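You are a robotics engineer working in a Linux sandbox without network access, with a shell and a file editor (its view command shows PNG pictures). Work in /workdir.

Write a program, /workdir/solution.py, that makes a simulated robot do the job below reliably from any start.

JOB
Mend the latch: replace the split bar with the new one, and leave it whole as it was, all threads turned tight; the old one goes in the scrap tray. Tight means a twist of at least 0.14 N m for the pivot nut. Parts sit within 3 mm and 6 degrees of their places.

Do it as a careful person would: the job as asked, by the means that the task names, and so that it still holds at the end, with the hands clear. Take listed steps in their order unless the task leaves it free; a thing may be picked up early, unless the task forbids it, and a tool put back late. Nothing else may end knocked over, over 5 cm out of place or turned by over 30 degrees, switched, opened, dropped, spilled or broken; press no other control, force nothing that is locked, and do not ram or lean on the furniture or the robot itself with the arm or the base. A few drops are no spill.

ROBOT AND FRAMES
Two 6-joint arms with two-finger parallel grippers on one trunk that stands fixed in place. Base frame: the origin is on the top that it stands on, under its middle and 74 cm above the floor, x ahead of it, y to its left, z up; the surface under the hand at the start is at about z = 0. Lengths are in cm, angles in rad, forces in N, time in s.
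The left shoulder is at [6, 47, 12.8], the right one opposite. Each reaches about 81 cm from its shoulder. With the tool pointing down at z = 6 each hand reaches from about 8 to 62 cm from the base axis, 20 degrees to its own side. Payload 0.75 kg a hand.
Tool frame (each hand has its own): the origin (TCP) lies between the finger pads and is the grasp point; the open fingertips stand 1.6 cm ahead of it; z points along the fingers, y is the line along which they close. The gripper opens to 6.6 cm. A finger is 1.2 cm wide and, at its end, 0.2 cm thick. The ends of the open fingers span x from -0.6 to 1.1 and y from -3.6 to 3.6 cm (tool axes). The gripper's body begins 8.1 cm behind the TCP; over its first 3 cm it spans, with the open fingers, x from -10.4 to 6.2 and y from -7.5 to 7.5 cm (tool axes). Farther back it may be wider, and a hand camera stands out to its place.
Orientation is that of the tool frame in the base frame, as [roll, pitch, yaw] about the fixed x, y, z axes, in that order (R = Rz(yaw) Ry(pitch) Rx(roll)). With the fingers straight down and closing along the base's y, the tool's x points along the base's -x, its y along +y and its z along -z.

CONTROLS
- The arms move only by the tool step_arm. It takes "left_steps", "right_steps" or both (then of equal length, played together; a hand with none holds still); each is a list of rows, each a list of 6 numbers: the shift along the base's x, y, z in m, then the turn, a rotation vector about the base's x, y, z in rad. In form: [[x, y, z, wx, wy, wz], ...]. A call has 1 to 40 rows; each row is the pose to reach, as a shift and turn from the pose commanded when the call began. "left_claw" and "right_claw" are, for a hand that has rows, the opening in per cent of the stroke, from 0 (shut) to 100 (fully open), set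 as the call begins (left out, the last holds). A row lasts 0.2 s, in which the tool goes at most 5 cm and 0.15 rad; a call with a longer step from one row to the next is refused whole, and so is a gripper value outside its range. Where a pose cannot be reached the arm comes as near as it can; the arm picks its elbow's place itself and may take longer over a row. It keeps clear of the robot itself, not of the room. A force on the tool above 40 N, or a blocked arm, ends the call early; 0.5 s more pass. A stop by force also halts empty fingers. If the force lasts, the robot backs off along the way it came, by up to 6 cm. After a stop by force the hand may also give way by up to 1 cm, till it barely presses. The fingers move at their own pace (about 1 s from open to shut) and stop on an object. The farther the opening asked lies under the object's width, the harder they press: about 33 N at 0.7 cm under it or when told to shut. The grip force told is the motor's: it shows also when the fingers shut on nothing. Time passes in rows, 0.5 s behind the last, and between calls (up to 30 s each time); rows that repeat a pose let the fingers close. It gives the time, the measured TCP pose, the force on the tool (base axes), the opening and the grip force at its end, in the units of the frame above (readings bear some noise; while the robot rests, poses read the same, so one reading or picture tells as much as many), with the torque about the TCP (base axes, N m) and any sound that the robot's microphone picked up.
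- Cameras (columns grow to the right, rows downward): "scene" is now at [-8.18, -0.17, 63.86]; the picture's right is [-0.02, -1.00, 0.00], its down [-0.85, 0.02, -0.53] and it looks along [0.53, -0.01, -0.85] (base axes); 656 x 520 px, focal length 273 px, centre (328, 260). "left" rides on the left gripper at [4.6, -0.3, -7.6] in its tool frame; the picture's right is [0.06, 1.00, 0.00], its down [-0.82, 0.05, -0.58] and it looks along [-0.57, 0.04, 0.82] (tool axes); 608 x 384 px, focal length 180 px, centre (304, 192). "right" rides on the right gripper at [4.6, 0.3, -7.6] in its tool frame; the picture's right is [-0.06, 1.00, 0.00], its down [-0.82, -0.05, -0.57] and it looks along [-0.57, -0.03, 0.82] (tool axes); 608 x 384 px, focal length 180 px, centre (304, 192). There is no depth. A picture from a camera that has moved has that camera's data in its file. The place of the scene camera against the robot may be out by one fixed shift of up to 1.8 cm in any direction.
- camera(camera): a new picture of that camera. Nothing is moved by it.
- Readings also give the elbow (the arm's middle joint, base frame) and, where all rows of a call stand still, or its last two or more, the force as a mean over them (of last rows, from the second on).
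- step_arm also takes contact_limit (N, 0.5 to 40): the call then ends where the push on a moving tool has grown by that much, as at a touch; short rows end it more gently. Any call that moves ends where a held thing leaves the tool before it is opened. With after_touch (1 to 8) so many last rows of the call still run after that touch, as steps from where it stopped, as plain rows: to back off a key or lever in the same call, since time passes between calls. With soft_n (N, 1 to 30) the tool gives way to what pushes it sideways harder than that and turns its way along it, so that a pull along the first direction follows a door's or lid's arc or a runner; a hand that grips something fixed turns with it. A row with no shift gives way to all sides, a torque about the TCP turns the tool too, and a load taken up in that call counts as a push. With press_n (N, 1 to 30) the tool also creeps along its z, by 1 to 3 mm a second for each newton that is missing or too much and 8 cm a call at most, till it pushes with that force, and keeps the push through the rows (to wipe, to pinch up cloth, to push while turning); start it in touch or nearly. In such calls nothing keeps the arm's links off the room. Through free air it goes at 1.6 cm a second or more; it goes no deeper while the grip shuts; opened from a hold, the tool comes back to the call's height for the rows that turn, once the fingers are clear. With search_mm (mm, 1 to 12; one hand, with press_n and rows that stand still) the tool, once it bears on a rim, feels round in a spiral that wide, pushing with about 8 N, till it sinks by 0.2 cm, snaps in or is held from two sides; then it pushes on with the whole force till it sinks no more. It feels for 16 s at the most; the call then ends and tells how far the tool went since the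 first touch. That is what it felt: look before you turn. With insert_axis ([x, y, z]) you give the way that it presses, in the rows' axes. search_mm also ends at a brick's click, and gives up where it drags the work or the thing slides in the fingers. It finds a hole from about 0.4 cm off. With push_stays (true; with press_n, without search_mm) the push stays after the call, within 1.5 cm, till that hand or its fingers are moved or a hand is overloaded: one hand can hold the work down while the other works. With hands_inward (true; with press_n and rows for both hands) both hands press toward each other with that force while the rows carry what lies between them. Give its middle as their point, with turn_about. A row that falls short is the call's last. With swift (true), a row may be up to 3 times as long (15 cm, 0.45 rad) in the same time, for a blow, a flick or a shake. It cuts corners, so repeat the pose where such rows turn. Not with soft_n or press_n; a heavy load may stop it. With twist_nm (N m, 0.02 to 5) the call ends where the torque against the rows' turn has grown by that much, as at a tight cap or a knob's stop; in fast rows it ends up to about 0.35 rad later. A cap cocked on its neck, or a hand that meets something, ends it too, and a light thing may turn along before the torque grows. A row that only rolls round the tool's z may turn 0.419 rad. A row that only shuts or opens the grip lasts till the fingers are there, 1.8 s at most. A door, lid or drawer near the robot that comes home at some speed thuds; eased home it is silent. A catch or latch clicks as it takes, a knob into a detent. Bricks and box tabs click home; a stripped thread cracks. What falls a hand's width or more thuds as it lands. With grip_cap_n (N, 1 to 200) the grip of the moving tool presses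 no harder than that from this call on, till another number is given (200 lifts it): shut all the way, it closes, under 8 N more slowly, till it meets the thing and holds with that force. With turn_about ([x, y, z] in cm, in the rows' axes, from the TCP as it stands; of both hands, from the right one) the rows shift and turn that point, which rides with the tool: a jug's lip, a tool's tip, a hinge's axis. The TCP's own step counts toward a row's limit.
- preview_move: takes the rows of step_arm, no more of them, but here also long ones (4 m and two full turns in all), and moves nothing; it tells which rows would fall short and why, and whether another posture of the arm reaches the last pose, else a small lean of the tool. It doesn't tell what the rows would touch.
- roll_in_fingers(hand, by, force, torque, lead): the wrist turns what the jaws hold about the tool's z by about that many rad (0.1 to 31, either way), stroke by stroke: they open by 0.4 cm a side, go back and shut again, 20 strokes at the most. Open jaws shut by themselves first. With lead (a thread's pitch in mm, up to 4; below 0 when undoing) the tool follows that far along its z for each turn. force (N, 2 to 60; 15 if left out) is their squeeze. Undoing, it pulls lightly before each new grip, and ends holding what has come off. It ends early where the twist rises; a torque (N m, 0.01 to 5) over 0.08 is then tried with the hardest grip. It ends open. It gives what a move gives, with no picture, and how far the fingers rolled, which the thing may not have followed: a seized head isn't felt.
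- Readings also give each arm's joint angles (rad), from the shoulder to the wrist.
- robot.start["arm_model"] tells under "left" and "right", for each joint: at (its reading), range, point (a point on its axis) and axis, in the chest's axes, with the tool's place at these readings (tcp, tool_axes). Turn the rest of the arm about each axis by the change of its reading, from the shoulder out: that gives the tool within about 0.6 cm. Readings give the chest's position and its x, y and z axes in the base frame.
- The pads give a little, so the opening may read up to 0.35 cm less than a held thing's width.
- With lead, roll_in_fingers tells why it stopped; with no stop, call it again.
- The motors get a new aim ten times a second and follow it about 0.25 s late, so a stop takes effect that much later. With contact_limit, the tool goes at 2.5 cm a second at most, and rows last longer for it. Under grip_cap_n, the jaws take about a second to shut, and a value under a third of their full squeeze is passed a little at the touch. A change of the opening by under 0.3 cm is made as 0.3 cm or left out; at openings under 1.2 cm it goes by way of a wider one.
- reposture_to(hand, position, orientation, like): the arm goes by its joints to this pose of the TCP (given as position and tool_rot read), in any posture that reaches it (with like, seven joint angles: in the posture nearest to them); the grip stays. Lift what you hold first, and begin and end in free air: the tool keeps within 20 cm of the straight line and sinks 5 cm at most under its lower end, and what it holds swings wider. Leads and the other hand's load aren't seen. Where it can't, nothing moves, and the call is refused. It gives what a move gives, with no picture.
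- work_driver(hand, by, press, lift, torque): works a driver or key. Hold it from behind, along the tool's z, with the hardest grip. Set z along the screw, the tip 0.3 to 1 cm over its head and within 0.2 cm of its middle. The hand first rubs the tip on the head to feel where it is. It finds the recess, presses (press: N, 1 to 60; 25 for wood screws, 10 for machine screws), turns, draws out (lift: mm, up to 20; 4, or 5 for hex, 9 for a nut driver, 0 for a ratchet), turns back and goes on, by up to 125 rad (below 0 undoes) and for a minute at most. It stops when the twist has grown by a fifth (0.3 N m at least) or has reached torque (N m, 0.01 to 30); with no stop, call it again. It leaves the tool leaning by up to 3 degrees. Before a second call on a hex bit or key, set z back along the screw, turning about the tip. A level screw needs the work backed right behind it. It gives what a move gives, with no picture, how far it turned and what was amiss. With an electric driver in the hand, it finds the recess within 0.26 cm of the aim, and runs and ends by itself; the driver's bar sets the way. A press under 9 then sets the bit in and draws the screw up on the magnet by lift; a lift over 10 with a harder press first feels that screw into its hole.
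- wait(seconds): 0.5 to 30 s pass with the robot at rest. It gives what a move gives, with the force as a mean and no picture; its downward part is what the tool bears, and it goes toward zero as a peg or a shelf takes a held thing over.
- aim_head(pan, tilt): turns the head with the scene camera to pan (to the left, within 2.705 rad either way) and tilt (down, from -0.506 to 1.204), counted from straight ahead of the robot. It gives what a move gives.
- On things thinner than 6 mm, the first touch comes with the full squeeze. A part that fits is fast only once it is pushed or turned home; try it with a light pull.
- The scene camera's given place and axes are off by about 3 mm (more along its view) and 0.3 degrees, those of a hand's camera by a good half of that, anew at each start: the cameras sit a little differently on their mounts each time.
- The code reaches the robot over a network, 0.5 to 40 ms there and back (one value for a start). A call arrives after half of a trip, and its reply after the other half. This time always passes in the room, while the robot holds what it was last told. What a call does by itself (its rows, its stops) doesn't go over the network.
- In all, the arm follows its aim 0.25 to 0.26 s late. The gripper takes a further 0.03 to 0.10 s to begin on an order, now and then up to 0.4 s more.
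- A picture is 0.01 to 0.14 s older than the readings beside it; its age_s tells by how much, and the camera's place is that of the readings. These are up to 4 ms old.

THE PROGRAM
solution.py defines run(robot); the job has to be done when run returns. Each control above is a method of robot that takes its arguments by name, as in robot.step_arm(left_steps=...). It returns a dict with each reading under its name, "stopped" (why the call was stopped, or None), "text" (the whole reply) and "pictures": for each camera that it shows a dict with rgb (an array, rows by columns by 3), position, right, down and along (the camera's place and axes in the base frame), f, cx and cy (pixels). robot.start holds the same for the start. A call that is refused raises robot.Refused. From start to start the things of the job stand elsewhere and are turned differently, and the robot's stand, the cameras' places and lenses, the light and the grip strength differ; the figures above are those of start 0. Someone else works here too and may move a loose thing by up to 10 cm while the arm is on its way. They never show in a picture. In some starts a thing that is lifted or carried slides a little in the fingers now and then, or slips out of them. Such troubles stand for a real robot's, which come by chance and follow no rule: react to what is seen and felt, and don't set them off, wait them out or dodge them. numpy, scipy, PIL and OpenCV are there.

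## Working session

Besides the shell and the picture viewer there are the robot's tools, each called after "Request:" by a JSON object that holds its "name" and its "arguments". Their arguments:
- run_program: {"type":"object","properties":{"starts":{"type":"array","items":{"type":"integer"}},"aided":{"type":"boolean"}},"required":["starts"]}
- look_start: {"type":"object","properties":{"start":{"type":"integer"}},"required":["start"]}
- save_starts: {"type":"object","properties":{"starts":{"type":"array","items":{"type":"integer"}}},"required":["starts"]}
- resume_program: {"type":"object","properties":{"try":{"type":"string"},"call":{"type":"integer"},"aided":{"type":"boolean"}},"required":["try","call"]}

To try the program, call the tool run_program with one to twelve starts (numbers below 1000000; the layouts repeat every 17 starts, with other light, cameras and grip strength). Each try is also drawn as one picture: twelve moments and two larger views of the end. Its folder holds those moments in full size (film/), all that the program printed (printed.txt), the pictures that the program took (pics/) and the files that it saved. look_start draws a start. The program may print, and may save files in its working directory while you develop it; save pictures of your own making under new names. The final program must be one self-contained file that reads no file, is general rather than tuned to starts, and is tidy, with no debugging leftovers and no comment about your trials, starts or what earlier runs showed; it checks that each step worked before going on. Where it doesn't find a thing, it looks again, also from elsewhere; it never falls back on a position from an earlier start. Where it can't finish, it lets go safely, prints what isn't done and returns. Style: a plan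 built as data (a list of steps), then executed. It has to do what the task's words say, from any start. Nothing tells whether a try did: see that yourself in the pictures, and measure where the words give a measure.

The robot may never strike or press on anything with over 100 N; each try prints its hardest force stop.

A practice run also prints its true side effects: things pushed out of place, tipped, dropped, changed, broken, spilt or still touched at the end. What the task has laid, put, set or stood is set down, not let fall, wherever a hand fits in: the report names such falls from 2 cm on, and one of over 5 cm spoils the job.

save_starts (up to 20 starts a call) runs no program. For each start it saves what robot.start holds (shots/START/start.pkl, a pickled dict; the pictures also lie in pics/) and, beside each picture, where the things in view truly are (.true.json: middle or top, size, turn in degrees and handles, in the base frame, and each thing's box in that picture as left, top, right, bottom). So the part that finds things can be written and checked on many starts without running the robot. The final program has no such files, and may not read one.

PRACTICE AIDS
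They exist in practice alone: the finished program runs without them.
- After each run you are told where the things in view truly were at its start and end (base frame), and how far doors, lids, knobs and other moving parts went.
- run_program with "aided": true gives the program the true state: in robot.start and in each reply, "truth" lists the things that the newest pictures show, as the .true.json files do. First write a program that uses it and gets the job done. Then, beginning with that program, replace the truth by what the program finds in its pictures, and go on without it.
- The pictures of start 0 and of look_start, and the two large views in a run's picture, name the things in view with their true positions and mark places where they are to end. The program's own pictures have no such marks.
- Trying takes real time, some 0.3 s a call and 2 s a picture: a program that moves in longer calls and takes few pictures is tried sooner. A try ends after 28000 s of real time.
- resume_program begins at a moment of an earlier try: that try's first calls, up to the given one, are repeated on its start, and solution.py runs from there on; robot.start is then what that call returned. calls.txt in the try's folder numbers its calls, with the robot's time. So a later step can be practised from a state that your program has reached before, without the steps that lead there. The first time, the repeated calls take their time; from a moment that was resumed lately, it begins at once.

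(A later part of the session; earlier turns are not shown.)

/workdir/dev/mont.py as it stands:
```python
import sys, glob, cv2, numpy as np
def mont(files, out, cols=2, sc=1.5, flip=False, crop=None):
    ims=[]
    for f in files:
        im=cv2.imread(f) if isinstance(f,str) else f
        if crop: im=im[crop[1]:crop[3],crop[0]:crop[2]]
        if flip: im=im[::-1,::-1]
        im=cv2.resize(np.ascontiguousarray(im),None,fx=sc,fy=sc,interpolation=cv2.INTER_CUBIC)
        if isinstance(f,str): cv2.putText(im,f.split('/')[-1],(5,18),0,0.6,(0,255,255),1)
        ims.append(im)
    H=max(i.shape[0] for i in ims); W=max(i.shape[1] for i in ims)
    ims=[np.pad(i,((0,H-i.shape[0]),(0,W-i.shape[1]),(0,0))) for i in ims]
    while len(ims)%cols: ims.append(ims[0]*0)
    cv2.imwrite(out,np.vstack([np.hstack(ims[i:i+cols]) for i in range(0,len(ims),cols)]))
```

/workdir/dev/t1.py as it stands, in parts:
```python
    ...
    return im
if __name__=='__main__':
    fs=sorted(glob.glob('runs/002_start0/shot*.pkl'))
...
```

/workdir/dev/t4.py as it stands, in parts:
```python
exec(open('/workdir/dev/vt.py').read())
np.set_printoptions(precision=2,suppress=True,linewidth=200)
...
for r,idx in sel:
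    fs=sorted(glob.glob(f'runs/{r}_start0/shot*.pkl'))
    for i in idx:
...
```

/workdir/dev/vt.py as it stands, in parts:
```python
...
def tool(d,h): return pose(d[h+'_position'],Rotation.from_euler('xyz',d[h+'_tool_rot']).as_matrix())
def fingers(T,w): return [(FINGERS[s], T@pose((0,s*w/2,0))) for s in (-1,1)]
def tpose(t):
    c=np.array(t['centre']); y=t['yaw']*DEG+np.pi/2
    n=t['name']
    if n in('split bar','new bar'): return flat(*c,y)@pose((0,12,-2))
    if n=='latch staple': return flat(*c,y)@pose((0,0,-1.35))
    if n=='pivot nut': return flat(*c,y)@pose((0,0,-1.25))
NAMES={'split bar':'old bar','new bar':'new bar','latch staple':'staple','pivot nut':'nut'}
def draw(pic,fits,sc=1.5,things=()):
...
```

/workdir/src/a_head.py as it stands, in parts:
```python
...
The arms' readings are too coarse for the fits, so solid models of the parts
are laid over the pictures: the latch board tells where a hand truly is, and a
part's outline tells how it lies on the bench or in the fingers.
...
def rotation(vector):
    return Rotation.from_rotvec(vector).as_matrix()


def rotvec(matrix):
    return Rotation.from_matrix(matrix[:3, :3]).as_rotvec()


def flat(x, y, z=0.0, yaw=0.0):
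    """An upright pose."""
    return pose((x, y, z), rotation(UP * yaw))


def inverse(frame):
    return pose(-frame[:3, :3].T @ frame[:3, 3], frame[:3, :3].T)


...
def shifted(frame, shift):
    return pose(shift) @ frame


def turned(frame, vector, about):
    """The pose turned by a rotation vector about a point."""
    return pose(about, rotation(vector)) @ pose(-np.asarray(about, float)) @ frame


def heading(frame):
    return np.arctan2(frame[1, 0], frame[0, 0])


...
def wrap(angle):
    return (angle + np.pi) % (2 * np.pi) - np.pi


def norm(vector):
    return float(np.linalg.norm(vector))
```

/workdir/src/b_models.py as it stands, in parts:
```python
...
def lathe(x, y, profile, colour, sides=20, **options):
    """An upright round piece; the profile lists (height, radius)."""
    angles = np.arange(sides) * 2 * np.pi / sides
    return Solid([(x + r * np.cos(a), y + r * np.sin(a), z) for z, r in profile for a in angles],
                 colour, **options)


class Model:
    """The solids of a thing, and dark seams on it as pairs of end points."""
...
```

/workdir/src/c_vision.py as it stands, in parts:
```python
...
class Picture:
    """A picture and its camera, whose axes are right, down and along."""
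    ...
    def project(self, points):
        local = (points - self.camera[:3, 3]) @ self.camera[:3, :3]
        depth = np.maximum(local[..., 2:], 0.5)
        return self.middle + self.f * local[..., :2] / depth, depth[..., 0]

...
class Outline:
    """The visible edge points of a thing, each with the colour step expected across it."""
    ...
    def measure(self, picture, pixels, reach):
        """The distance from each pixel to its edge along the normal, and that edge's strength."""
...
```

View /workdir/start0/pics/000_scene.png

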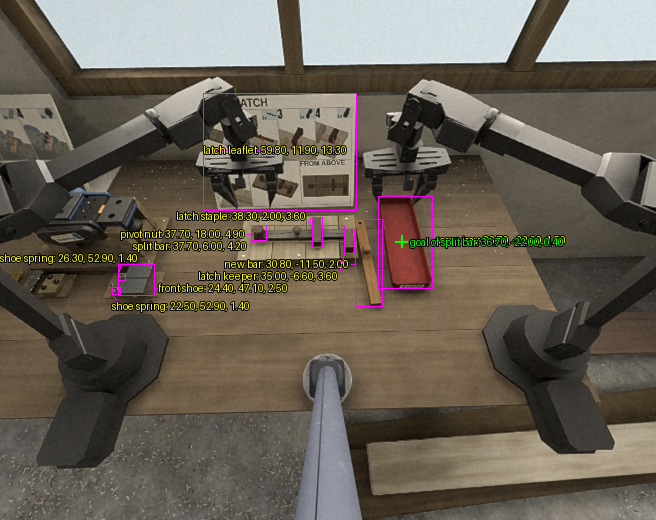

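```bash
cd /workdir; python3 dev/t4.py; cat shots/0/pics/000_scene.true.json | head -c 3000; ls shots/0/pics
```

```text
003 0 left [37.32 18.17  9.73] yaw   -0 sup 0.98 ext 148 dp [-0.39  0.05 -0.06] dr [-0.09  1.7   2.91] tool [ 0.1   1.71 -2.91] sd [0.05 0.03 0.03] [0.14 0.3  0.11] 0.4s
003 1 left [37.47 18.11  6.06] yaw    0 sup 0.98 ext  84 dp [-0.27  0.14 -0.  ] dr [-0.22  1.73  3.26] tool [ 0.23  1.73 -3.26] sd [0.03 0.04 0.02] [0.19 0.27 0.29] 0.2s
003 2 left [37.95 17.63  5.06] yaw  134 sup 0.83 ext  85 dp [-0.07 -0.03  0.04] dr [-0.25  3.38  2.63] tool [-2.67 -2.11 -2.61] sd [0.03 0.03 0.02] [0.18 0.32 0.09] 0.3s
004 0 left [37.52 18.01  9.85] yaw  -90 sup 0.83 ext 184 dp [-0.13 -0.09  0.1 ] dr [-0.    2.17  2.94] tool [ 2.18  0.01 -2.93] sd [0.02 0.09 0.03] [0.44 0.12 0.1 ] 0.5s
004 1 left [37.41 17.99  6.01] yaw  -90 sup 0.80 ext 154 dp [ 0.31  0.04 -0.34] dr [-1.11  2.55  3.07] tool [ 2.56 -1.12 -3.06] sd [0.01 0.05 0.02] [0.31 0.08 0.12] 0.5s
004 2 left [37.73 16.82  6.13] yaw   87 sup 0.98 ext  86 dp [-0.35  0.08  0.07] dr [-1.03  1.71  3.02] tool [-1.62  1.11 -3.04] sd [0.03 0.23 0.03] [1.58 0.41 0.24] 0.2s
004 25 left [37.49 18.    6.83] yaw  -90 sup 0.81 ext 154 dp [ 0.33  0.05 -0.4 ] dr [-1.32  2.56  3.02] tool [ 2.56 -1.32 -3.02] sd [0.01 0.06 0.02] [0.34 0.09 0.12] 0.4s
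004 26 left [37.75 16.83  7.05] yaw   86 sup 0.99 ext  87 dp [-0.29  0.07  0.11] dr [-0.85  2.2   3.03] tool [-2.16  1.01 -3.01] sd [0.04 0.25 0.03] [1.61 0.43 0.21] 0.2s
005 12 left [37.65 17.36 11.04] yaw  -90 sup 0.82 ext 161 dp [-0.15 -0.15  0.07] dr [0.13 2.23 2.8 ] tool [ 2.26  0.12 -2.77] sd [0.03 0.09 0.04] [0.43 0.13 0.11] 0.5s
005 13 left [37.83 18.19 11.61] yaw   -0 sup 0.96 ext 133 dp [-0.45  0.03 -0.1 ] dr [-0.12  1.65  2.78] tool [ 0.1   1.79 -2.69] sd [0.07 0.05 0.05] [0.18 0.36 0.16] 0.3s
005 16 left [37.7  17.56  9.28] yaw   -0 sup 0.97 ext 135 dp [-0.38  0.08 -0.04] dr [-0.05  1.68  2.96] tool [ 0.05  1.65 -2.97] sd [0.05 0.03 0.03] [0.13 0.29 0.17] 0.3s
005 17 left [38.43  1.65  8.67] yaw    0 sup 0.76 ext 222 dp [-0.25  0.71 -0.02] dr [-0.64  1.91  2.33] tool [ 0.64  1.92 -2.32] sd [0.04 0.03 0.02] [0.11 0.27 0.07] 0.3s
005 18 left [38.29  1.58  5.19] yaw    0 sup 0.73 ext 143 dp [ 0.11  0.63 -0.08] dr [-0.42  2.78  2.26] tool [ 0.4   2.77 -2.28] sd [0.03 0.02 0.01] [0.1  0.19 0.16] 0.2s
005 19 left [38.24  1.48  5.2 ] yaw    0 sup 0.71 ext 138 dp [-0.01  0.72 -0.11] dr [-0.43  3.09  3.03] tool [ 0.43  3.07 -3.06] sd [0.02 0.02 0.02] [0.1  0.27 0.08] 0.2s
005 20 left [38.22  1.49  5.21] yaw   -0 sup 0.71 ext 134 dp [ 0.12  0.63 -0.08] dr [-0.37  2.64  2.18] tool [ 0.38  2.62 -2.2 ] sd [0.04 0.03 0.02] [0.09 0.2  0.24] 0.2s
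005 22 left [38.22  1.46  5.79] yaw   -0 sup 0.77 ext 158 dp [ 0.    0.71 -0.12] dr [-0.48  3.02  2.97] tool [ 0.49  3.01 -2.98] sd [0.03 0.02 0.02] [0.1  0.26 0.08] 0.3s
005 25 left [37.95  1.54  7.64] yaw   -0 sup 0.80 ext 230 dp [-0.16  0.71 -0.02] dr [-0.67  2.22  2.46] tool [ 0.71  2.23 -2.43] sd [0.03 0.03 0.03] [0.13 0.3  0.08] 0.3s
006 4 left [22.09 11.61  3.03] yaw   -0 sup 0.84 ext  24 dp [-0.14  0.6  -0.31] dr [0.14 0.26 2.78] tool [-0.16  0.25 -2.79] sd [0.49 0.21 0.33] [1.14 2.29 1.08] 0.2s
006 5 left [22.05 11.8   7.33] yaw   -0 sup 0.90 ext  70 dp [ 0.22  0.54 -0.58] dr [0.67 1.78 3.13] tool [-0.65  1.83 -3.11] sd [0.19 0.12 0.3 ] [0.39 0.53 0.42] 0.2s
006 6 left [38.14 11.41 10.38] yaw  -90 sup 0.85 ext 197 dp [-0.02  0.07  0.09] dr [0.56 2.66 2.78] tool [ 2.69  0.51 -2.76] sd [0.03 0.07 0.03] [0.37 0.13 0.16] 0.6s
006 7 left [37.86 11.69  4.18] yaw  -90 sup 0.77 ext 181 dp [ 0.25  0.17 -0.14] dr [-0.26  2.86  3.1 ] tool [ 2.83 -0.22 -3.12] sd [0.01 0.03 0.01] [0.21 0.06 0.11] 0.5s
006 8 left [37.81 11.74  4.1 ] yaw  -90 sup 0.78 ext 139 dp [ 0.24  0.18 -0.16] dr [-0.24  2.85  3.09] tool [ 2.86 -0.19 -3.09] sd [0.01 0.04 0.01] [0.33 0.07 0.15] 0.4s
006 9 left [38.09 11.76  4.09] yaw  -87 sup 0.82 ext 135 dp [ 0.22  0.19 -0.13] dr [-0.2   2.69  3.13] tool [ 2.7  -0.02 -3.13] sd [0.01 0.05 0.01] [0.38 0.08 0.15] 0.3s
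006 10 left [38.35 11.88  4.08] yaw  -84 sup 0.88 ext 127 dp [ 0.23  0.2  -0.13] dr [-0.2   2.74  3.15] tool [ 2.77  0.1  -3.13] sd [0.01 0.05 0.01] [0.42 0.08 0.14] 0.3s
006 12 left [38.39 11.9   4.5 ] yaw  -84 sup 0.89 ext 128 dp [ 0.22  0.16 -0.16] dr [-0.29  2.64  3.1 ] tool [ 2.7  -0.01 -3.06] sd [0.01 0.06 0.01] [0.43 0.08 0.14] 0.3s
006 14 left [38.38 11.94  5.87] yaw  -84 sup 0.90 ext 120 dp [ 0.28  0.14 -0.29] dr [-0.6   2.59  2.95] tool [ 2.71 -0.31 -2.89] sd [0.02 0.07 0.02] [0.47 0.09 0.15] 0.3s
007 3 left [37.1  11.8  12.61] yaw  -90 sup 0.89 ext 238 dp [-0.04  0.01  0.09] dr [0.61 2.63 2.63] tool [ 2.57  0.6  -2.7 ] sd [0.03 0.1  0.04] [0.42 0.14 0.15] 0.7s
007 4 left [38.21  4.07  8.83] yaw  -90 sup 0.92 ext 253 dp [0.03 0.4  0.09] dr [0.68 2.45 2.55] tool [ 2.45  0.68 -2.55] sd [0.03 0.05 0.02] [0.33 0.14 0.16] 0.5s
007 5 left [37.47 19.54  8.55] yaw  -90 sup 0.84 ext 240 dp [-0.04 -0.11  0.08] dr [-0.03  2.58  3.06] tool [ 2.6  -0.08 -3.05] sd [0.02 0.07 0.04] [0.35 0.1  0.11] 0.7s
007 6 left [37.86 11.45  9.35] yaw  137 sup 0.79 ext 184 dp [-0.08  0.16 -0.05] dr [-0.58  3.23  2.16] tool [-2.72 -1.95 -2.06] sd [0.05 0.04 0.03] [0.18 0.37 0.07] 0.3s
007 12 left [37.36 10.92  9.39] yaw  136 sup 0.77 ext 171 dp [-0.15  0.23 -0.08] dr [-0.74  2.75  2.16] tool [-2.55 -1.46 -2.03] sd [0.05 0.04 0.03] [0.21 0.39 0.07] 0.3s
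007 22 right [37.42 -8.28 11.48] yaw   89 sup 0.88 ext 228 dp [ 0.31 -0.15 -0.01] dr [-2.17 -0.56  0.03] tool [0.58 2.16 0.02] sd [0.02 0.07 0.06] [0.34 0.16 0.15] 0.6s
007 23 right [38.9  -3.76  9.34] yaw   90 sup 0.83 ext 315 dp [ 0.24 -0.11 -0.12] dr [-2.23 -0.91 -0.33] tool [0.93 2.22 0.32] sd [0.01 0.04 0.02] [0.25 0.1  0.09] 0.6s
007 24 right [35.31 -5.16  8.7 ] yaw    1 sup 0.88 ext 292 dp [ 0.03 -0.38 -0.16] dr [-1.89 -1.36 -0.08] tool [ 1.91 -1.33  0.16] sd [0.03 0.02 0.04] [0.19 0.25 0.07] 0.6s
007 25 right [ 36.63 -11.31   7.37] yaw   -0 sup 0.86 ext 192 dp [ 0.13 -0.35  0.06] dr [-2.39 -0.11  0.28] tool [ 2.39 -0.11 -0.28] sd [0.03 0.02 0.05] [0.14 0.21 0.14] 0.4s
007 26 right [ 36.83 -11.86   7.85] yaw -125 sup 0.87 ext 212 dp [ 0.04 -0.06  0.01] dr [-1.58 -0.14  0.24] tool [-1.03 -1.21 -0.22] sd [0.03 0.02 0.04] [0.24 0.33 0.12] 0.4s
007 28 right [ 30.33 -21.53  13.92] yaw   -1 sup 0.66 ext 111 dp [-0.91 -0.25  0.22] dr [-2.3  -1.75 -2.4 ] tool [ 2.17 -1.72  2.53] sd [0.18 0.1  0.24] [0.33 0.65 0.32] 0.4s
{"time_s": 0.0, "things": [{"name": "new bar", "centre": [30.8, -11.5, 2.0], "size": [27.0, 2.8, 4.0], "yaw": -176.0, "tilt": 0, "foot_top_z": [0.0, 4.0], "box": [355, 219, 382, 306]}, {"name": "latch staple", "centre": [38.3, 2.0, 3.6], "size": [2.4, 8.4, 2.7], "yaw": -90.0, "tilt": 0, "foot_top_z": [2.2, 4.9], "box": [312, 217, 322, 247]}, {"name": "latch keeper", "centre": [35.0, -6.6, 3.6], "size": [2.4, 6.3, 2.7], "yaw": -90.0, "tilt": 0, "foot_top_z": [2.2, 4.9], "box": [344, 229, 354, 253]}, {"name": "pivot nut", "centre": [37.7, 18.0, 4.9], "size": [3.6, 3.6, 2.5], "yaw": -90.0, "tilt": 0, "foot_top_z": [3.7, 6.2], "box": [251, 225, 266, 240]}, {"name": "split bar", "centre": [37.7, 6.0, 4.2], "size": [27.0, 2.8, 4.0], "yaw": -90.0, "tilt": 0, "foot_top_z":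 [2.2, 6.2], "box": [253, 225, 344, 241]}, {"name": "latch scrap", "top": [36.7, -22.0, 0.4], "size": [9.4, 29.4], "yaw": -90.0}, {"name": "scrap tray", "centre": [36.7, -22.0, 1.5], "size": [10.0, 30.0, 3.0], "yaw": -90.0, "tilt": 0, "foot_top_z": [0.0, 3.0], "box": [378, 196, 432, 288]}, {"name": "latch leaflet", "centre": [59.8, 11.9, 13.3], "size": [42.0, 19.3, 26.5], "yaw": -89.0, "tilt": 0, "foot_top_z": [0.0, 26.5], "box": [203, 93, 356, 210]}, {"name": "front shoe", "centre": [24.4, 47.1, 2.5], "size": [5.8, 8.1, 3.3], "yaw": -90.0, "tilt": 0, "foot_top_z": [0.8, 4.1], "box": [118, 264, 154, 295]}, {"name": "shoe spring", "centre": [26.3, 52.9, 1.4], "size": [1.4, 1.4, 1.7], "yaw": -90.0, "tilt": 0, "foot_top_z": [0.6, 2.3], "box": [118, 273, 125, 280]}, {"name": "shoe spring", "centre": [22.5, 52.9, 1.4], "size": [1.4, 1.4, 1.7], "yaw": -90.0, "tilt": 0, "foot_top_z": [0.6, 2.3], "box": [112, 287, 120, 294]}]}000_left.json
000_left.png
000_left.true.json
000_right.json
000_right.png
000_right.true.json
000_scene.json
000_scene.png
000_scene.true.json
```

View /workdir/v/a.png

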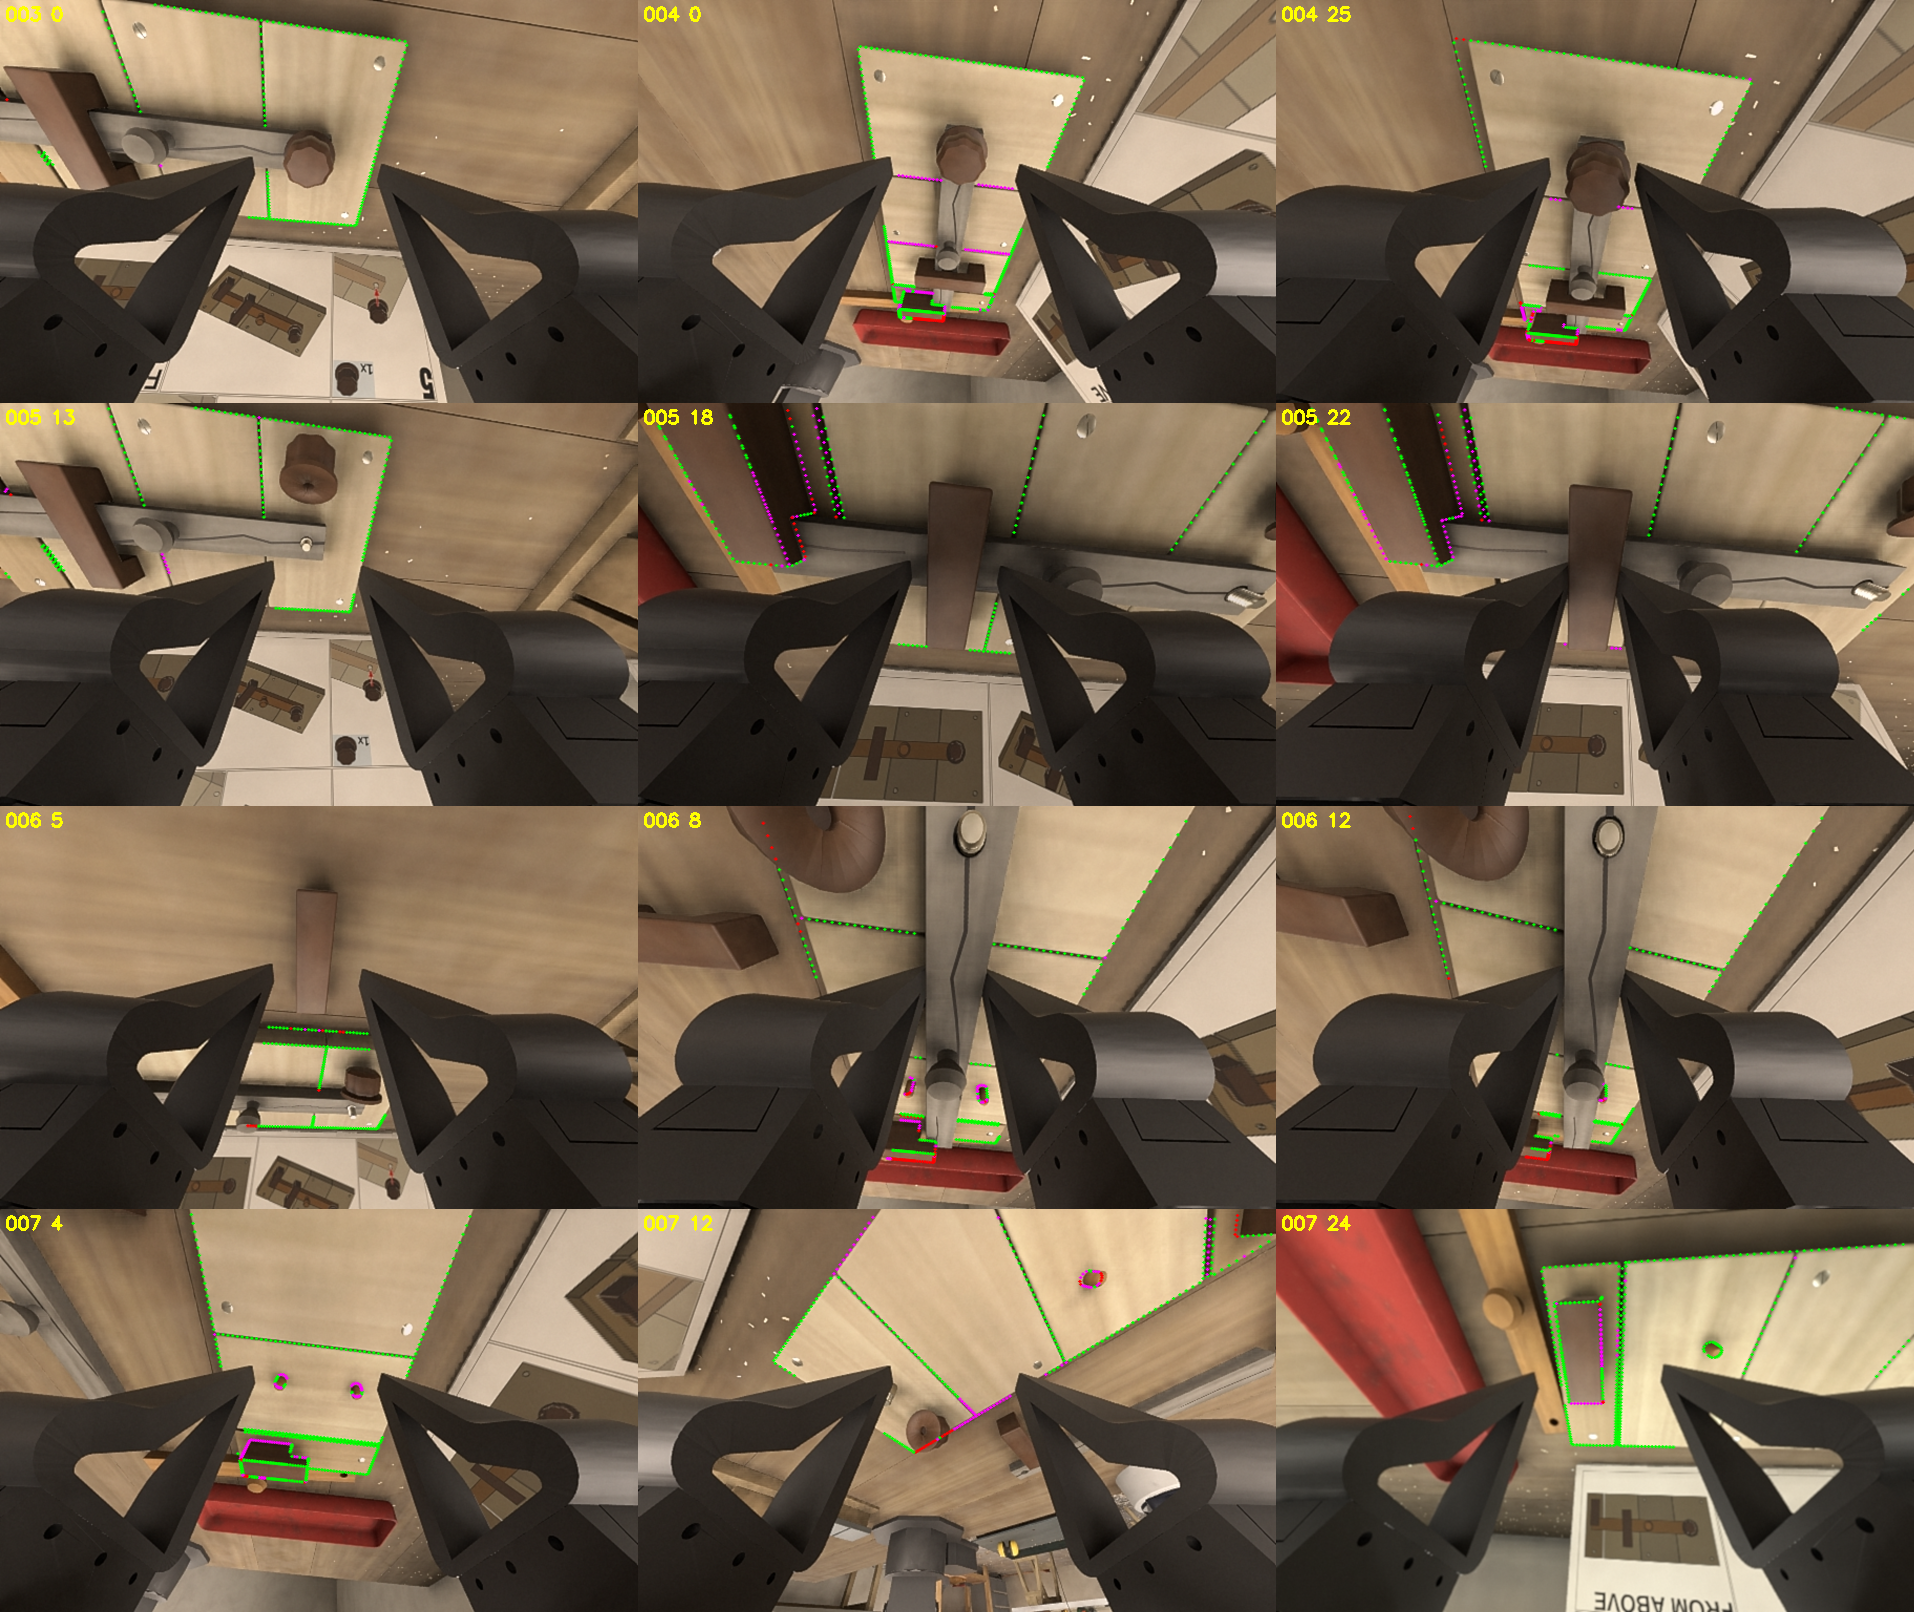

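```bash
cd /workdir; cat > dev/z1.py <<'E'
exec(open('/workdir/dev/vt.py').read())
def load(r,i):
    f=sorted(glob.glob(f'runs/{r}_start0/shot*.pkl'))[i]; d=pickle.load(open(f,'rb')); h=list(d['pictures'])[0]; return d,h,d['pictures'][h]['rgb'][...,::-1].copy()
def crop(r,i,x,y,s=60,g=1.0):
    im=load(r,i)[2]; im=np.pad(im,((s,s),(s,s),(0,0)))[y:y+2*s,x:x+2*s]
    im=(255*(im/255.)**g).astype('u1')
    im=cv2.resize(im,(480,480),interpolation=cv2.INTER_CUBIC); cv2.putText(im,f'{r} {i}',(5,20),0,.6,(0,255,255),2); return im
if __name__=='__main__':
    ims=[crop('003',0,295,150,45,.7),crop('004',25,305,160,55,.7),crop('005',13,293,60,50,.7),crop('006',8,120,40,80,.7),
     crop('005',18,130,110,80,.6),crop('007',4,280,235,50,.6),crop('007',4,300,170,50),crop('007',12,432,68,30),
     crop('006',8,40,110,60,.7),crop('005',13,80,110,70,.7),crop('005',22,410,170,50,.8),crop('007',24,220,95,50)]
    mont(ims,'v/a.png',4,1)
E
python3 dev/z1.py
```

```text
(no output)
```

View /workdir/v/a.png

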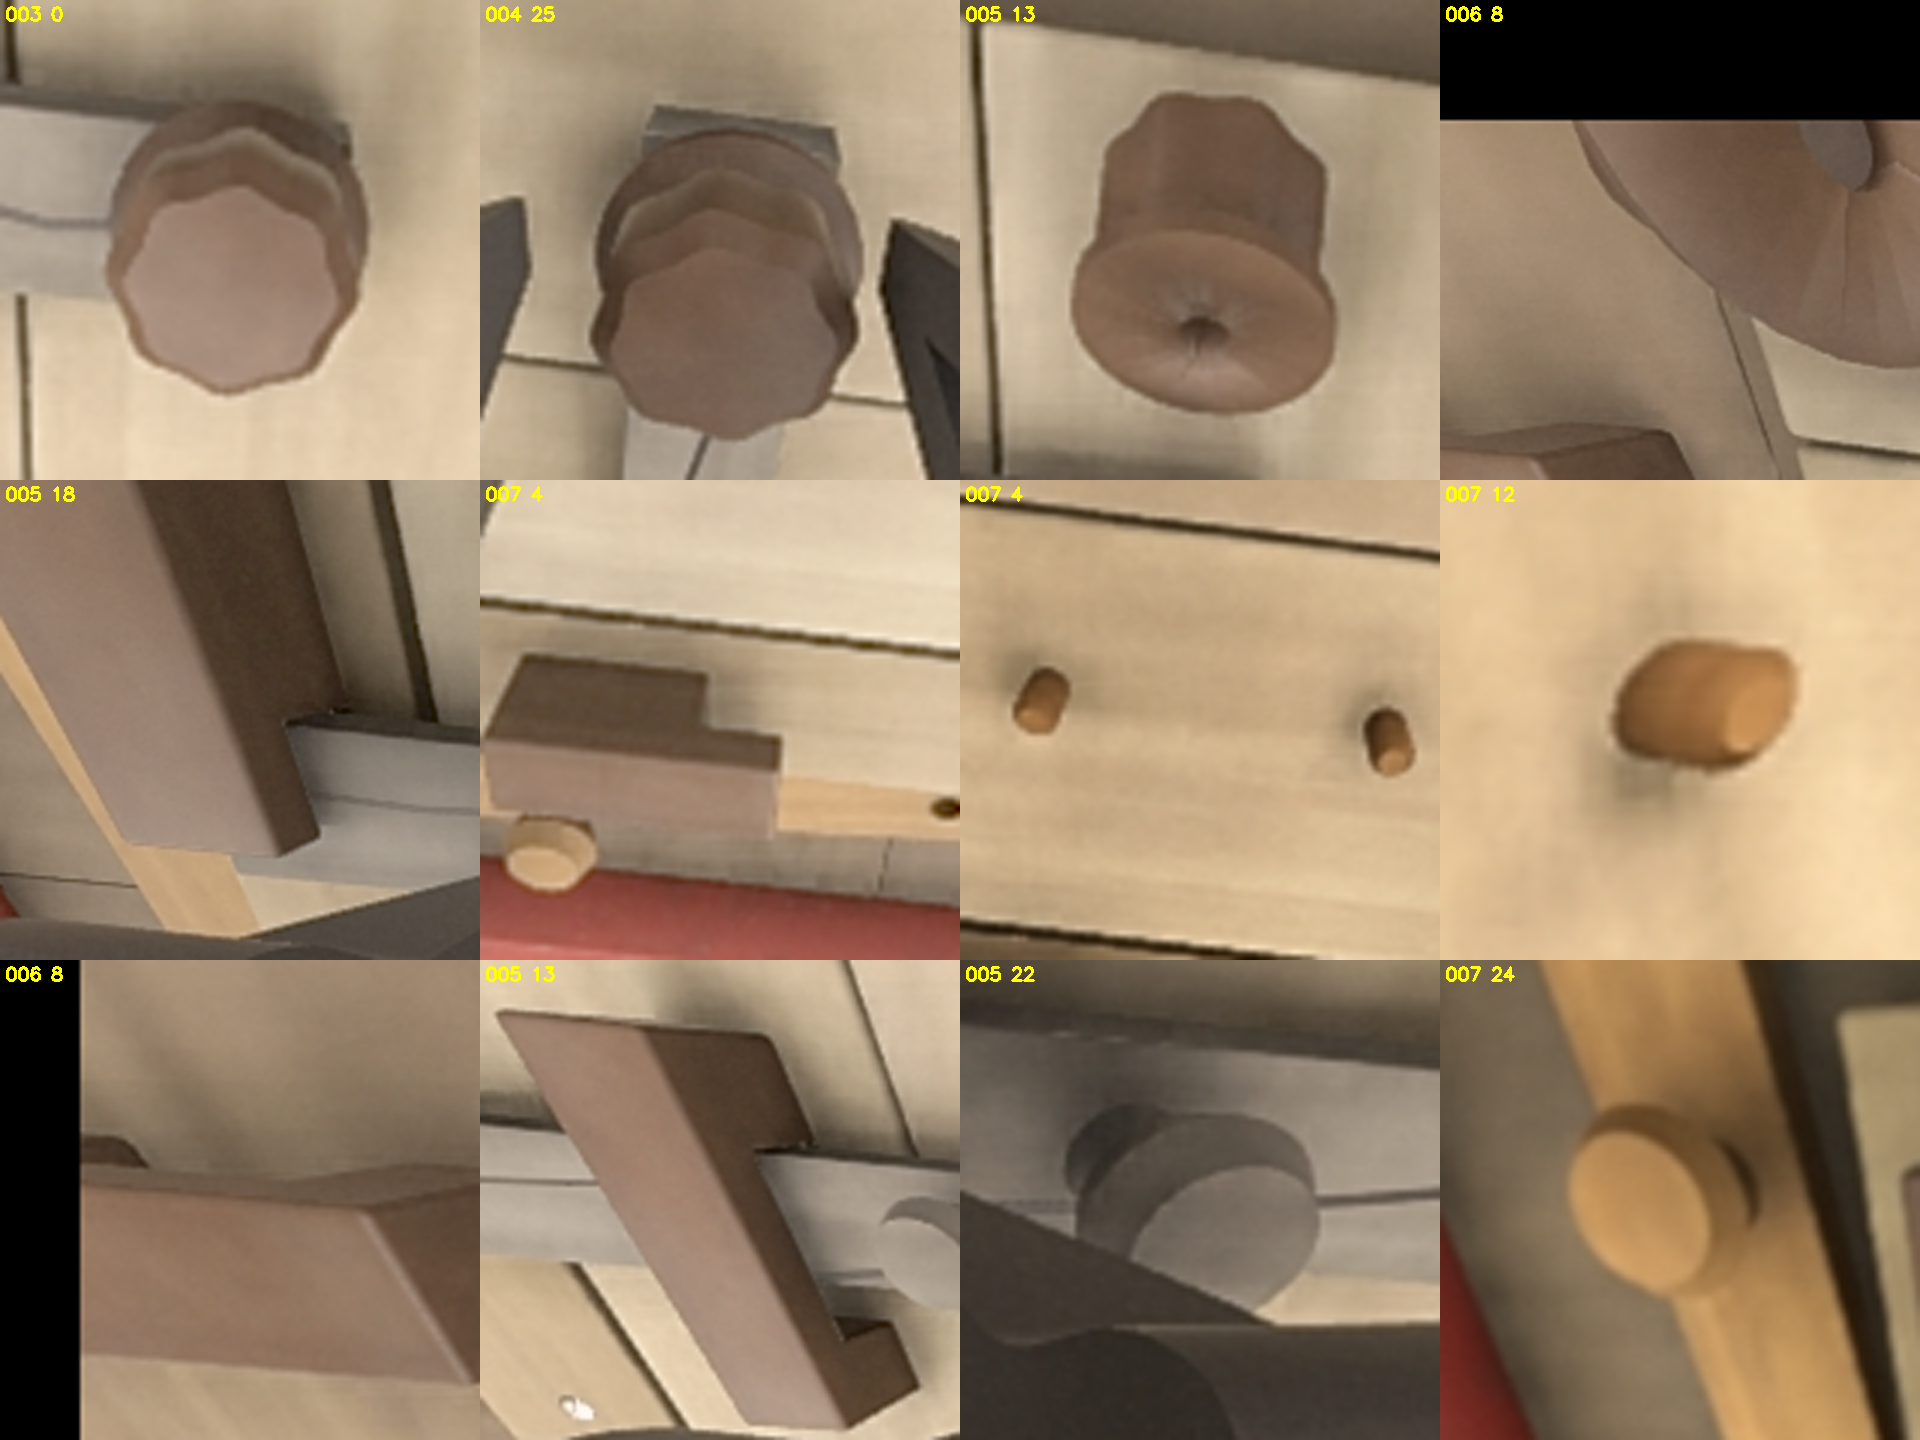

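```bash
cd /workdir; cat > dev/ba.py <<'E'
exec(open('/workdir/dev/vt.py').read())
from scipy.spatial import cKDTree
np.set_printoptions(precision=2,suppress=True,linewidth=200)
def make(G):
    bx0,bx1=G['bx0'],G['bx1']
    board = Model(
        [box((bx0, bx1), (G['g3'], G['y1']), (0, 2.2), "plank", spacing=0.35),
         box((bx0, bx1), (G['y0'], G['g3']), (0, 2.2), "plank", spacing=0.35),
         box((G['k0'], G['k1']), (G['ky0'], G['ky1']), (2.2, G['kt']), "walnut"),
         box((G['k0'], G['k2']), (G['ky0'], G['ky1']), (G['kz'], G['kt']), "walnut"),
         lathe(G['p0'], G['py'], [(2.2, G['pr']), (G['pc'], G['pr']), (G['pz'], G['pt'])], "dowel", 12),
         lathe(G['p1'], G['py'], [(2.2, G['pr']), (G['pc'], G['pr']), (G['pz'], G['pt'])], "dowel", 12),
         lathe(0, 0, [(2.2, 0.4), (G['sz'], 0.4)], "steel", 12, traced=False)],
        [((bx0+.1, y, 2.2), (bx1-.1, y, 2.2)) for y in (G['g1'], G['g2'], G['g3'])])
    def bar(colour):
        return Model([box((-G['bw'], G['bw']), (G['b0'], G['b1']), (0, G['bz']), colour, spacing=0.35),
                      lathe(0, G['ny'], [(G['bz'], G['nr']), (G['kn0'], G['nr'])], colour, 12),
                      lathe(0, G['ny'], [(G['kn0'], G['nr']), (G['kn1'], G['kr']), (4.0, G['ktop'])], colour)])
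    staple = Model([box((G['s0'], G['s1']), (G['sy0'], G['sy1']), (G['sg'], G['st']), "walnut"),
                    box((G['s0'], G['sl0']), (G['sy0'], G['sy1']), (0, G['st']), "walnut"),
                    box((G['sl1'], G['s1']), (G['sy0'], G['sy1']), (0, G['st']), "walnut")])
    nut = Model([lathe(0, 0, [(0, G['fr']), (G['fz'], G['fr'])], "walnut", 32),
                 lathe(0, 0, [(G['fz'], G['r']), (G['cz'], G['r']), (G['tz'], G['tr'])], "walnut", 32)])
    return {'board': board, 'old bar': bar('grey'), 'staple': staple, 'nut': nut}
G = dict(bx0=-7.5,bx1=7.5, y1=5.0, y0=-27.0, g1=-4.0, g2=-13.0, g3=-22.2, k0=-5.9, k1=-1.5, k2=0.4, ky0=-25.8,ky1=-23.4, kz=3.85,kt=4.9,
           p0=-2.5, p1=3.7, py=-16.0, pr=0.35, pc=3.1, pz=3.3, pt=.25, sz=4.7, bw=1.4,b0=-25.5,b1=1.5,ny=-12, bz=1.5, nr=0.6, kn0=2.3, kn1=3.4, kr=1.2, ktop=0.9,
           s0=-4.2,s1=4.2,sy0=-1.2,sy1=1.2,st=2.7,sg=1.65, sl0=-2.0,sl1=2.0, fr=1.8, fz=0.3, r=1.47, cz=2.25, tz=2.5, tr=1.25)
G0=dict(G); keys=list(G)
tight=dict(k0=.05,k2=.05,ky0=.05,ky1=.05,kt=.04,py=.05,bw=.03,b0=.05,b1=.05,s0=.04,s1=.04,sy0=.04,sy1=.04,st=.04,fr=.05,tz=.04)
sig=np.array([tight.get(k,.4) for k in keys])
BOARD=flat(37.7,18)
def pts(m): return np.concatenate([np.concatenate([s.edges[:,0] for s in m.solids]),m.seams[:,0]])
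frames=[]
for f in sorted(glob.glob('runs/00[3-7]_start0/shot*.pkl')):
    d=pickle.load(open(f,'rb')); h=list(d['pictures'])[0]
    if h=='scene': continue
    T=tool(d,h); p=Picture(d['pictures'][h])
    if T[0,3]<33 or T[1,3]<-13: continue
    if frames and norm(frames[-1]['T'][:3,3]-T[:3,3])<.7 and norm(rotvec(frames[-1]['T']@inverse(T)))<.1: continue
    th={NAMES[t['name']]:(tpose(t),t) for t in d['truth'] if t['name'] in NAMES and t['name']!='new bar' and t['tilt']<20}
    seated={}
    for k,(P,t) in th.items():
        if k=='old bar' and t['centre']==[37.7,6.0,4.2] and t['yaw']==-90: seated[k]=BOARD@flat(0,0,2.2)
        if k=='staple' and t['centre']==[38.3,2.0,3.6] and t['yaw']==-90: seated[k]=BOARD@flat(.6,-16,2.2)
        if k=='nut' and t['centre']==[37.7,18.0,4.9]: seated[k]=BOARD@flat(0,0,3.7)
    err=rotation(np.array([-.3,2.4,2.8] if h=='left' else [-2.2,-.6,0])*DEG)
    C=turned(p.camera,rotvec(err),T[:3,3])
    p=Picture(d['pictures'][h],C); Tc=turned(T,rotvec(err),T[:3,3])
    M=make(G) if not frames else M
    res=fit(p,M['board'],BOARD,Tc,[.3,.3,.15,.7*DEG,.7*DEG,.7*DEG],fingers(Tc,d[h+'_width']),[(M[k],v[0]) for k,v in th.items()])
    mv=BOARD@inverse(res.pose)
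    p.camera=mv@p.camera
    frames.append(dict(f=f,p=p,T=T,Tc=mv@Tc,w=d[h+'_width'],th={k:seated.get(k,v[0]) for k,v in th.items()},seated=seated,h=h))
print(len(frames))
for it,reach in enumerate((4,4,3,3,2.5,2.5,2.5)):
    M=make(G)
    dM={n:np.zeros((len(pts(M[n])),3,len(keys))) for n in M}; trees={n:cKDTree(pts(M[n])) for n in M}
    for j,k in enumerate(keys):
        M2=make({**G,k:G[k]+.002})
        for n in M:
            a,b=pts(M[n]),pts(M2[n]); dd,ii=cKDTree(b).query(a); dM[n][:,:,j]=np.where(dd[:,None]<.005,(b[ii]-a)/.002,0)
    N=len(keys)+6*len(frames); rowsJ=[];rowsd=[];rowsw=[]
    for fi,F in enumerate(frames):
        p=F['p']; allth={'board':BOARD,**F['th']}; F['fits']=[]
        for n in ['board',*F['seated']]:
            o=Outline(p,M[n],allth[n],fingers(F['Tc'],F['w'])+[(M[k],v) for k,v in allth.items() if k!=n])
            if len(o.points)<3: continue
            px=p.project(o.points)[0]; dist,st=o.measure(p,px,reach)
            dpx=np.stack([np.einsum('nj,nj->n',p.project(o.points+e*1e-4)[0]-px,o.normal)/1e-4 for e in np.eye(3)],1)
            J=np.zeros((len(px),N))
            J[:,:len(keys)]=np.einsum('nj,njk->nk',dpx@allth[n][:3,:3],dM[n][trees[n].query(o.local)[1]])
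            J[:,len(keys)+6*fi:][:,:3]=dpx; J[:,len(keys)+6*fi:][:,3:6]=np.cross(o.points-F['Tc'][:3,3],dpx)
            rowsJ.append(J);rowsd.append(dist);rowsw.append(o.weight*st)
            r=Fit(None); r.debug=(o,px,dist,st,dist); F['fits'].append(r)
    J=np.vstack(rowsJ);dd=np.concatenate(rowsd);w0=np.concatenate(rowsw)
    prior=np.concatenate([sig**-2]+[np.array([.5,.5,.5,.03,.03,.03])**-2]*len(frames)); off=np.zeros(N); off[:len(keys)]=[G[k]-G0[k] for k in keys]
    x=np.zeros(N)
    for sc in (reach,reach/2,reach/3):
        w=w0/(1+((dd-J@x)/sc)**2)**2
        H=J.T@(J*w[:,None])+np.diag(prior); x=np.linalg.solve(H,J.T@(w*dd)-prior*off)
    for j,k in enumerate(keys): G[k]+=x[j]
    for fi,F in enumerate(frames):
        c=x[len(keys)+6*fi:][:6]; mv=inverse(shifted(turned(np.eye(4),c[3:],F['Tc'][:3,3]),c[:3]))
        F['p'].camera=mv@F['p'].camera; F['Tc']=mv@F['Tc']
    print(it,'median |res|',np.median(abs(dd-J@x)[w0>.3]))
sd=np.sqrt(np.diag(np.linalg.inv(H)))
print(' '.join('%s=%.2f(%.2f)'%(k,G[k],sd[j]) for j,k in enumerate(keys)))
for F in frames: print(F['f'][5:8],F['f'][-14:-4],F['T'][:3,3],'yaw %4.0f'%(wrap(heading(F['T'])-np.pi)/DEG),F['Tc'][:3,3]-F['T'][:3,3],rotvec(F['Tc']@inverse(F['T']))/DEG)
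pickle.dump([(F['f'],F['h'],F['Tc']) for F in frames],open('dev/ba_poses.pkl','wb'))
mont([draw(F['p'],F['fits'],1.05) for F in frames[::max(1,len(frames)//9)][:9]],'v/a.png',3,1)
E
time python3 dev/ba.py
```

```text
47
0 median |res| 0.14738983622158086
1 median |res| 0.14928179681084167
2 median |res| 0.1400122645528753
3 median |res| 0.1394246478760609
4 median |res| 0.13534200340852398
5 median |res| 0.13553865689525904
6 median |res| 0.13472221774041895
bx0=-7.43(0.01) bx1=7.49(0.01) y1=5.48(0.01) y0=-27.00(0.03) g1=-3.66(0.01) g2=-12.86(0.01) g3=-22.12(0.02) k0=-5.82(0.01) k1=-1.42(0.02) k2=0.38(0.01) ky0=-25.76(0.02) ky1=-23.45(0.02) kz=3.87(0.02) kt=4.85(0.01) p0=-2.48(0.01) p1=3.72(0.02) py=-16.01(0.02) pr=0.35(0.01) pc=3.10(0.40) pz=3.33(0.03) pt=0.41(0.01) sz=4.70(0.40) bw=1.39(0.00) b0=-25.47(0.04) b1=1.46(0.01) ny=-11.45(0.03) bz=1.46(0.01) nr=0.71(0.02) kn0=1.53(0.03) kn1=3.03(0.12) kr=1.17(0.03) ktop=0.98(0.02) s0=-4.15(0.01) s1=4.15(0.01) sy0=-1.22(0.02) sy1=1.14(0.02) st=2.68(0.01) sg=1.71(0.02) sl0=-1.96(0.02) sl1=2.11(0.04) fr=1.89(0.01) fz=0.34(0.04) r=1.61(0.02) cz=2.16(0.05) tz=2.50(0.04) tr=1.28(0.06)
003 t_000_left [37.32 18.17  9.73] yaw   -0 [-0.14  0.54  0.04] [-0.64  2.86  2.96]
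003 t_001_left [37.47 18.11  6.06] yaw    0 [-0.09  0.57  0.06] [-0.61  2.87  3.11]
003 t_002_left [37.95 17.63  5.06] yaw  134 [-0.14  0.31  0.11] [-0.81  2.52  3.33]
003 t_003_left [37.46 17.94  6.  ] yaw  133 [-0.17  0.28  0.12] [-0.83  2.49  3.25]
004 t_000_left [37.52 18.01  9.85] yaw  -90 [-0.02  0.46  0.05] [-0.52  2.54  3.  ]
004 t_001_left [37.41 17.99  6.01] yaw  -90 [0.01 0.47 0.05] [-0.42  2.51  3.25]
004 t_002_left [37.73 16.82  6.13] yaw   87 [-0.21  0.41  0.03] [-0.7   2.54  3.13]
004 t_004_left [37.56 17.98  6.18] yaw  -90 [0.03 0.48 0.03] [-0.45  2.51  3.27]
004 t_005_left [37.79 16.93  6.48] yaw   87 [-0.22  0.41  0.06] [-0.64  2.52  3.06]
004 t_007_left [37.58 17.85  6.42] yaw  -90 [0.02 0.49 0.02] [-0.47  2.51  3.24]
004 t_008_left [37.79 16.94  6.62] yaw   87 [-0.23  0.41  0.06] [-0.69  2.5   3.09]
004 t_010_left [37.44 18.05  6.39] yaw  -90 [0.01 0.46 0.04] [-0.46  2.53  3.23]
004 t_011_left [37.79 16.85  6.67] yaw   87 [-0.25  0.42  0.06] [-0.8   2.52  3.09]
004 t_013_left [37.44 18.01  6.57] yaw  -90 [0.01 0.47 0.06] [-0.45  2.54  3.22]
004 t_014_left [37.78 16.91  6.77] yaw   87 [-0.25  0.42  0.1 ] [-0.66  2.49  3.07]
004 t_016_left [37.52 17.99  6.65] yaw  -90 [0.   0.47 0.06] [-0.46  2.54  3.19]
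004 t_017_left [37.82 16.92  6.86] yaw   87 [-0.24  0.41  0.07] [-0.67  2.51  3.09]
004 t_019_left [37.55 18.    6.63] yaw  -90 [0.   0.45 0.03] [-0.46  2.53  3.22]
004 t_020_left [37.82 17.05  6.85] yaw   87 [-0.24  0.39  0.05] [-0.7   2.51  2.97]
004 t_022_left [37.58 18.02  6.97] yaw  -90 [-0.01  0.47  0.04] [-0.45  2.52  3.19]
004 t_023_left [37.81 17.02  7.19] yaw   87 [-0.24  0.42  0.07] [-0.72  2.51  3.05]
004 t_025_left [37.49 18.    6.83] yaw  -90 [0.01 0.46 0.06] [-0.47  2.53  3.23]
004 t_026_left [37.75 16.83  7.05] yaw   86 [-0.21  0.41  0.04] [-0.7   2.52  3.06]
004 t_028_left [37.24 18.16  9.36] yaw  -90 [-0.02  0.42  0.05] [-0.5   2.64  3.02]
005 t_012_left [37.65 17.36 11.04] yaw  -90 [0.01 0.44 0.04] [-0.52  2.79  2.83]
005 t_013_left [37.83 18.19 11.61] yaw   -0 [-0.09  0.55  0.02] [-0.69  3.14  2.83]
005 t_016_left [37.7  17.56  9.28] yaw   -0 [-0.08  0.55  0.05] [-0.55  3.11  2.95]
005 t_017_left [38.43  1.65  8.67] yaw    0 [ 0.03  0.69 -0.04] [0.14 3.29 2.13]
005 t_018_left [38.29  1.58  5.19] yaw    0 [ 0.02  0.7  -0.01] [0.23 3.09 2.48]
005 t_023_left [37.96  1.61  6.33] yaw   -0 [ 0.04  0.69 -0.02] [0.13 3.39 2.31]
005 t_025_left [37.95  1.54  7.64] yaw   -0 [ 0.06  0.69 -0.01] [0.11 3.38 2.2 ]
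006 t_006_left [38.14 11.41 10.38] yaw  -90 [0.08 0.52 0.04] [-0.27  3.    2.66]
006 t_007_left [37.86 11.69  4.18] yaw  -90 [0.11 0.56 0.02] [-0.11  2.83  3.12]
006 t_011_left [38.37 11.9   4.33] yaw  -84 [0.06 0.56 0.04] [-0.14  2.57  3.19]
006 t_014_left [38.38 11.94  5.87] yaw  -84 [0.02 0.54 0.06] [-0.16  2.55  3.08]
006 t_015_left [38.08 12.1   6.73] yaw  -83 [0.02 0.53 0.04] [-0.16  2.52  2.99]
007 t_003_left [37.1  11.8  12.61] yaw  -90 [0.03 0.49 0.05] [-0.23  2.76  2.63]
007 t_004_left [38.21  4.07  8.83] yaw  -90 [0.09 0.59 0.05] [0.11 2.71 2.41]
007 t_005_left [37.47 19.54  8.55] yaw  -90 [-0.02  0.42  0.02] [-0.56  2.54  3.11]
007 t_006_left [37.86 11.45  9.35] yaw  137 [-0.15  0.39  0.11] [-0.79  2.59  2.79]
007 t_012_left [37.36 10.92  9.39] yaw  136 [-0.13  0.42  0.1 ] [-0.67  2.73  2.82]
007 t_016_left [36.78 10.26  9.45] yaw  134 [-0.16  0.46  0.06] [-0.69  2.58  2.82]
007 _022_right [37.42 -8.28 11.48] yaw   89 [ 0.3  -0.16 -0.14] [-1.61 -0.69 -0.02]
007 _023_right [38.9  -3.76  9.34] yaw   90 [ 0.29 -0.17 -0.15] [-1.54 -0.75 -0.1 ]
007 _024_right [35.31 -5.16  8.7 ] yaw    1 [ 0.14 -0.35 -0.12] [-1.56 -0.84 -0.17]
007 _025_right [ 36.63 -11.31   7.37] yaw   -0 [ 0.2  -0.4  -0.13] [-1.44 -0.01  0.4 ]
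007 _026_right [ 36.83 -11.86   7.85] yaw -125 [-0.11 -0.29 -0.21] [ 1.3  -2.17 -0.35]
real	0m43.456s
user	0m44.216s
sys	0m4.015s
```

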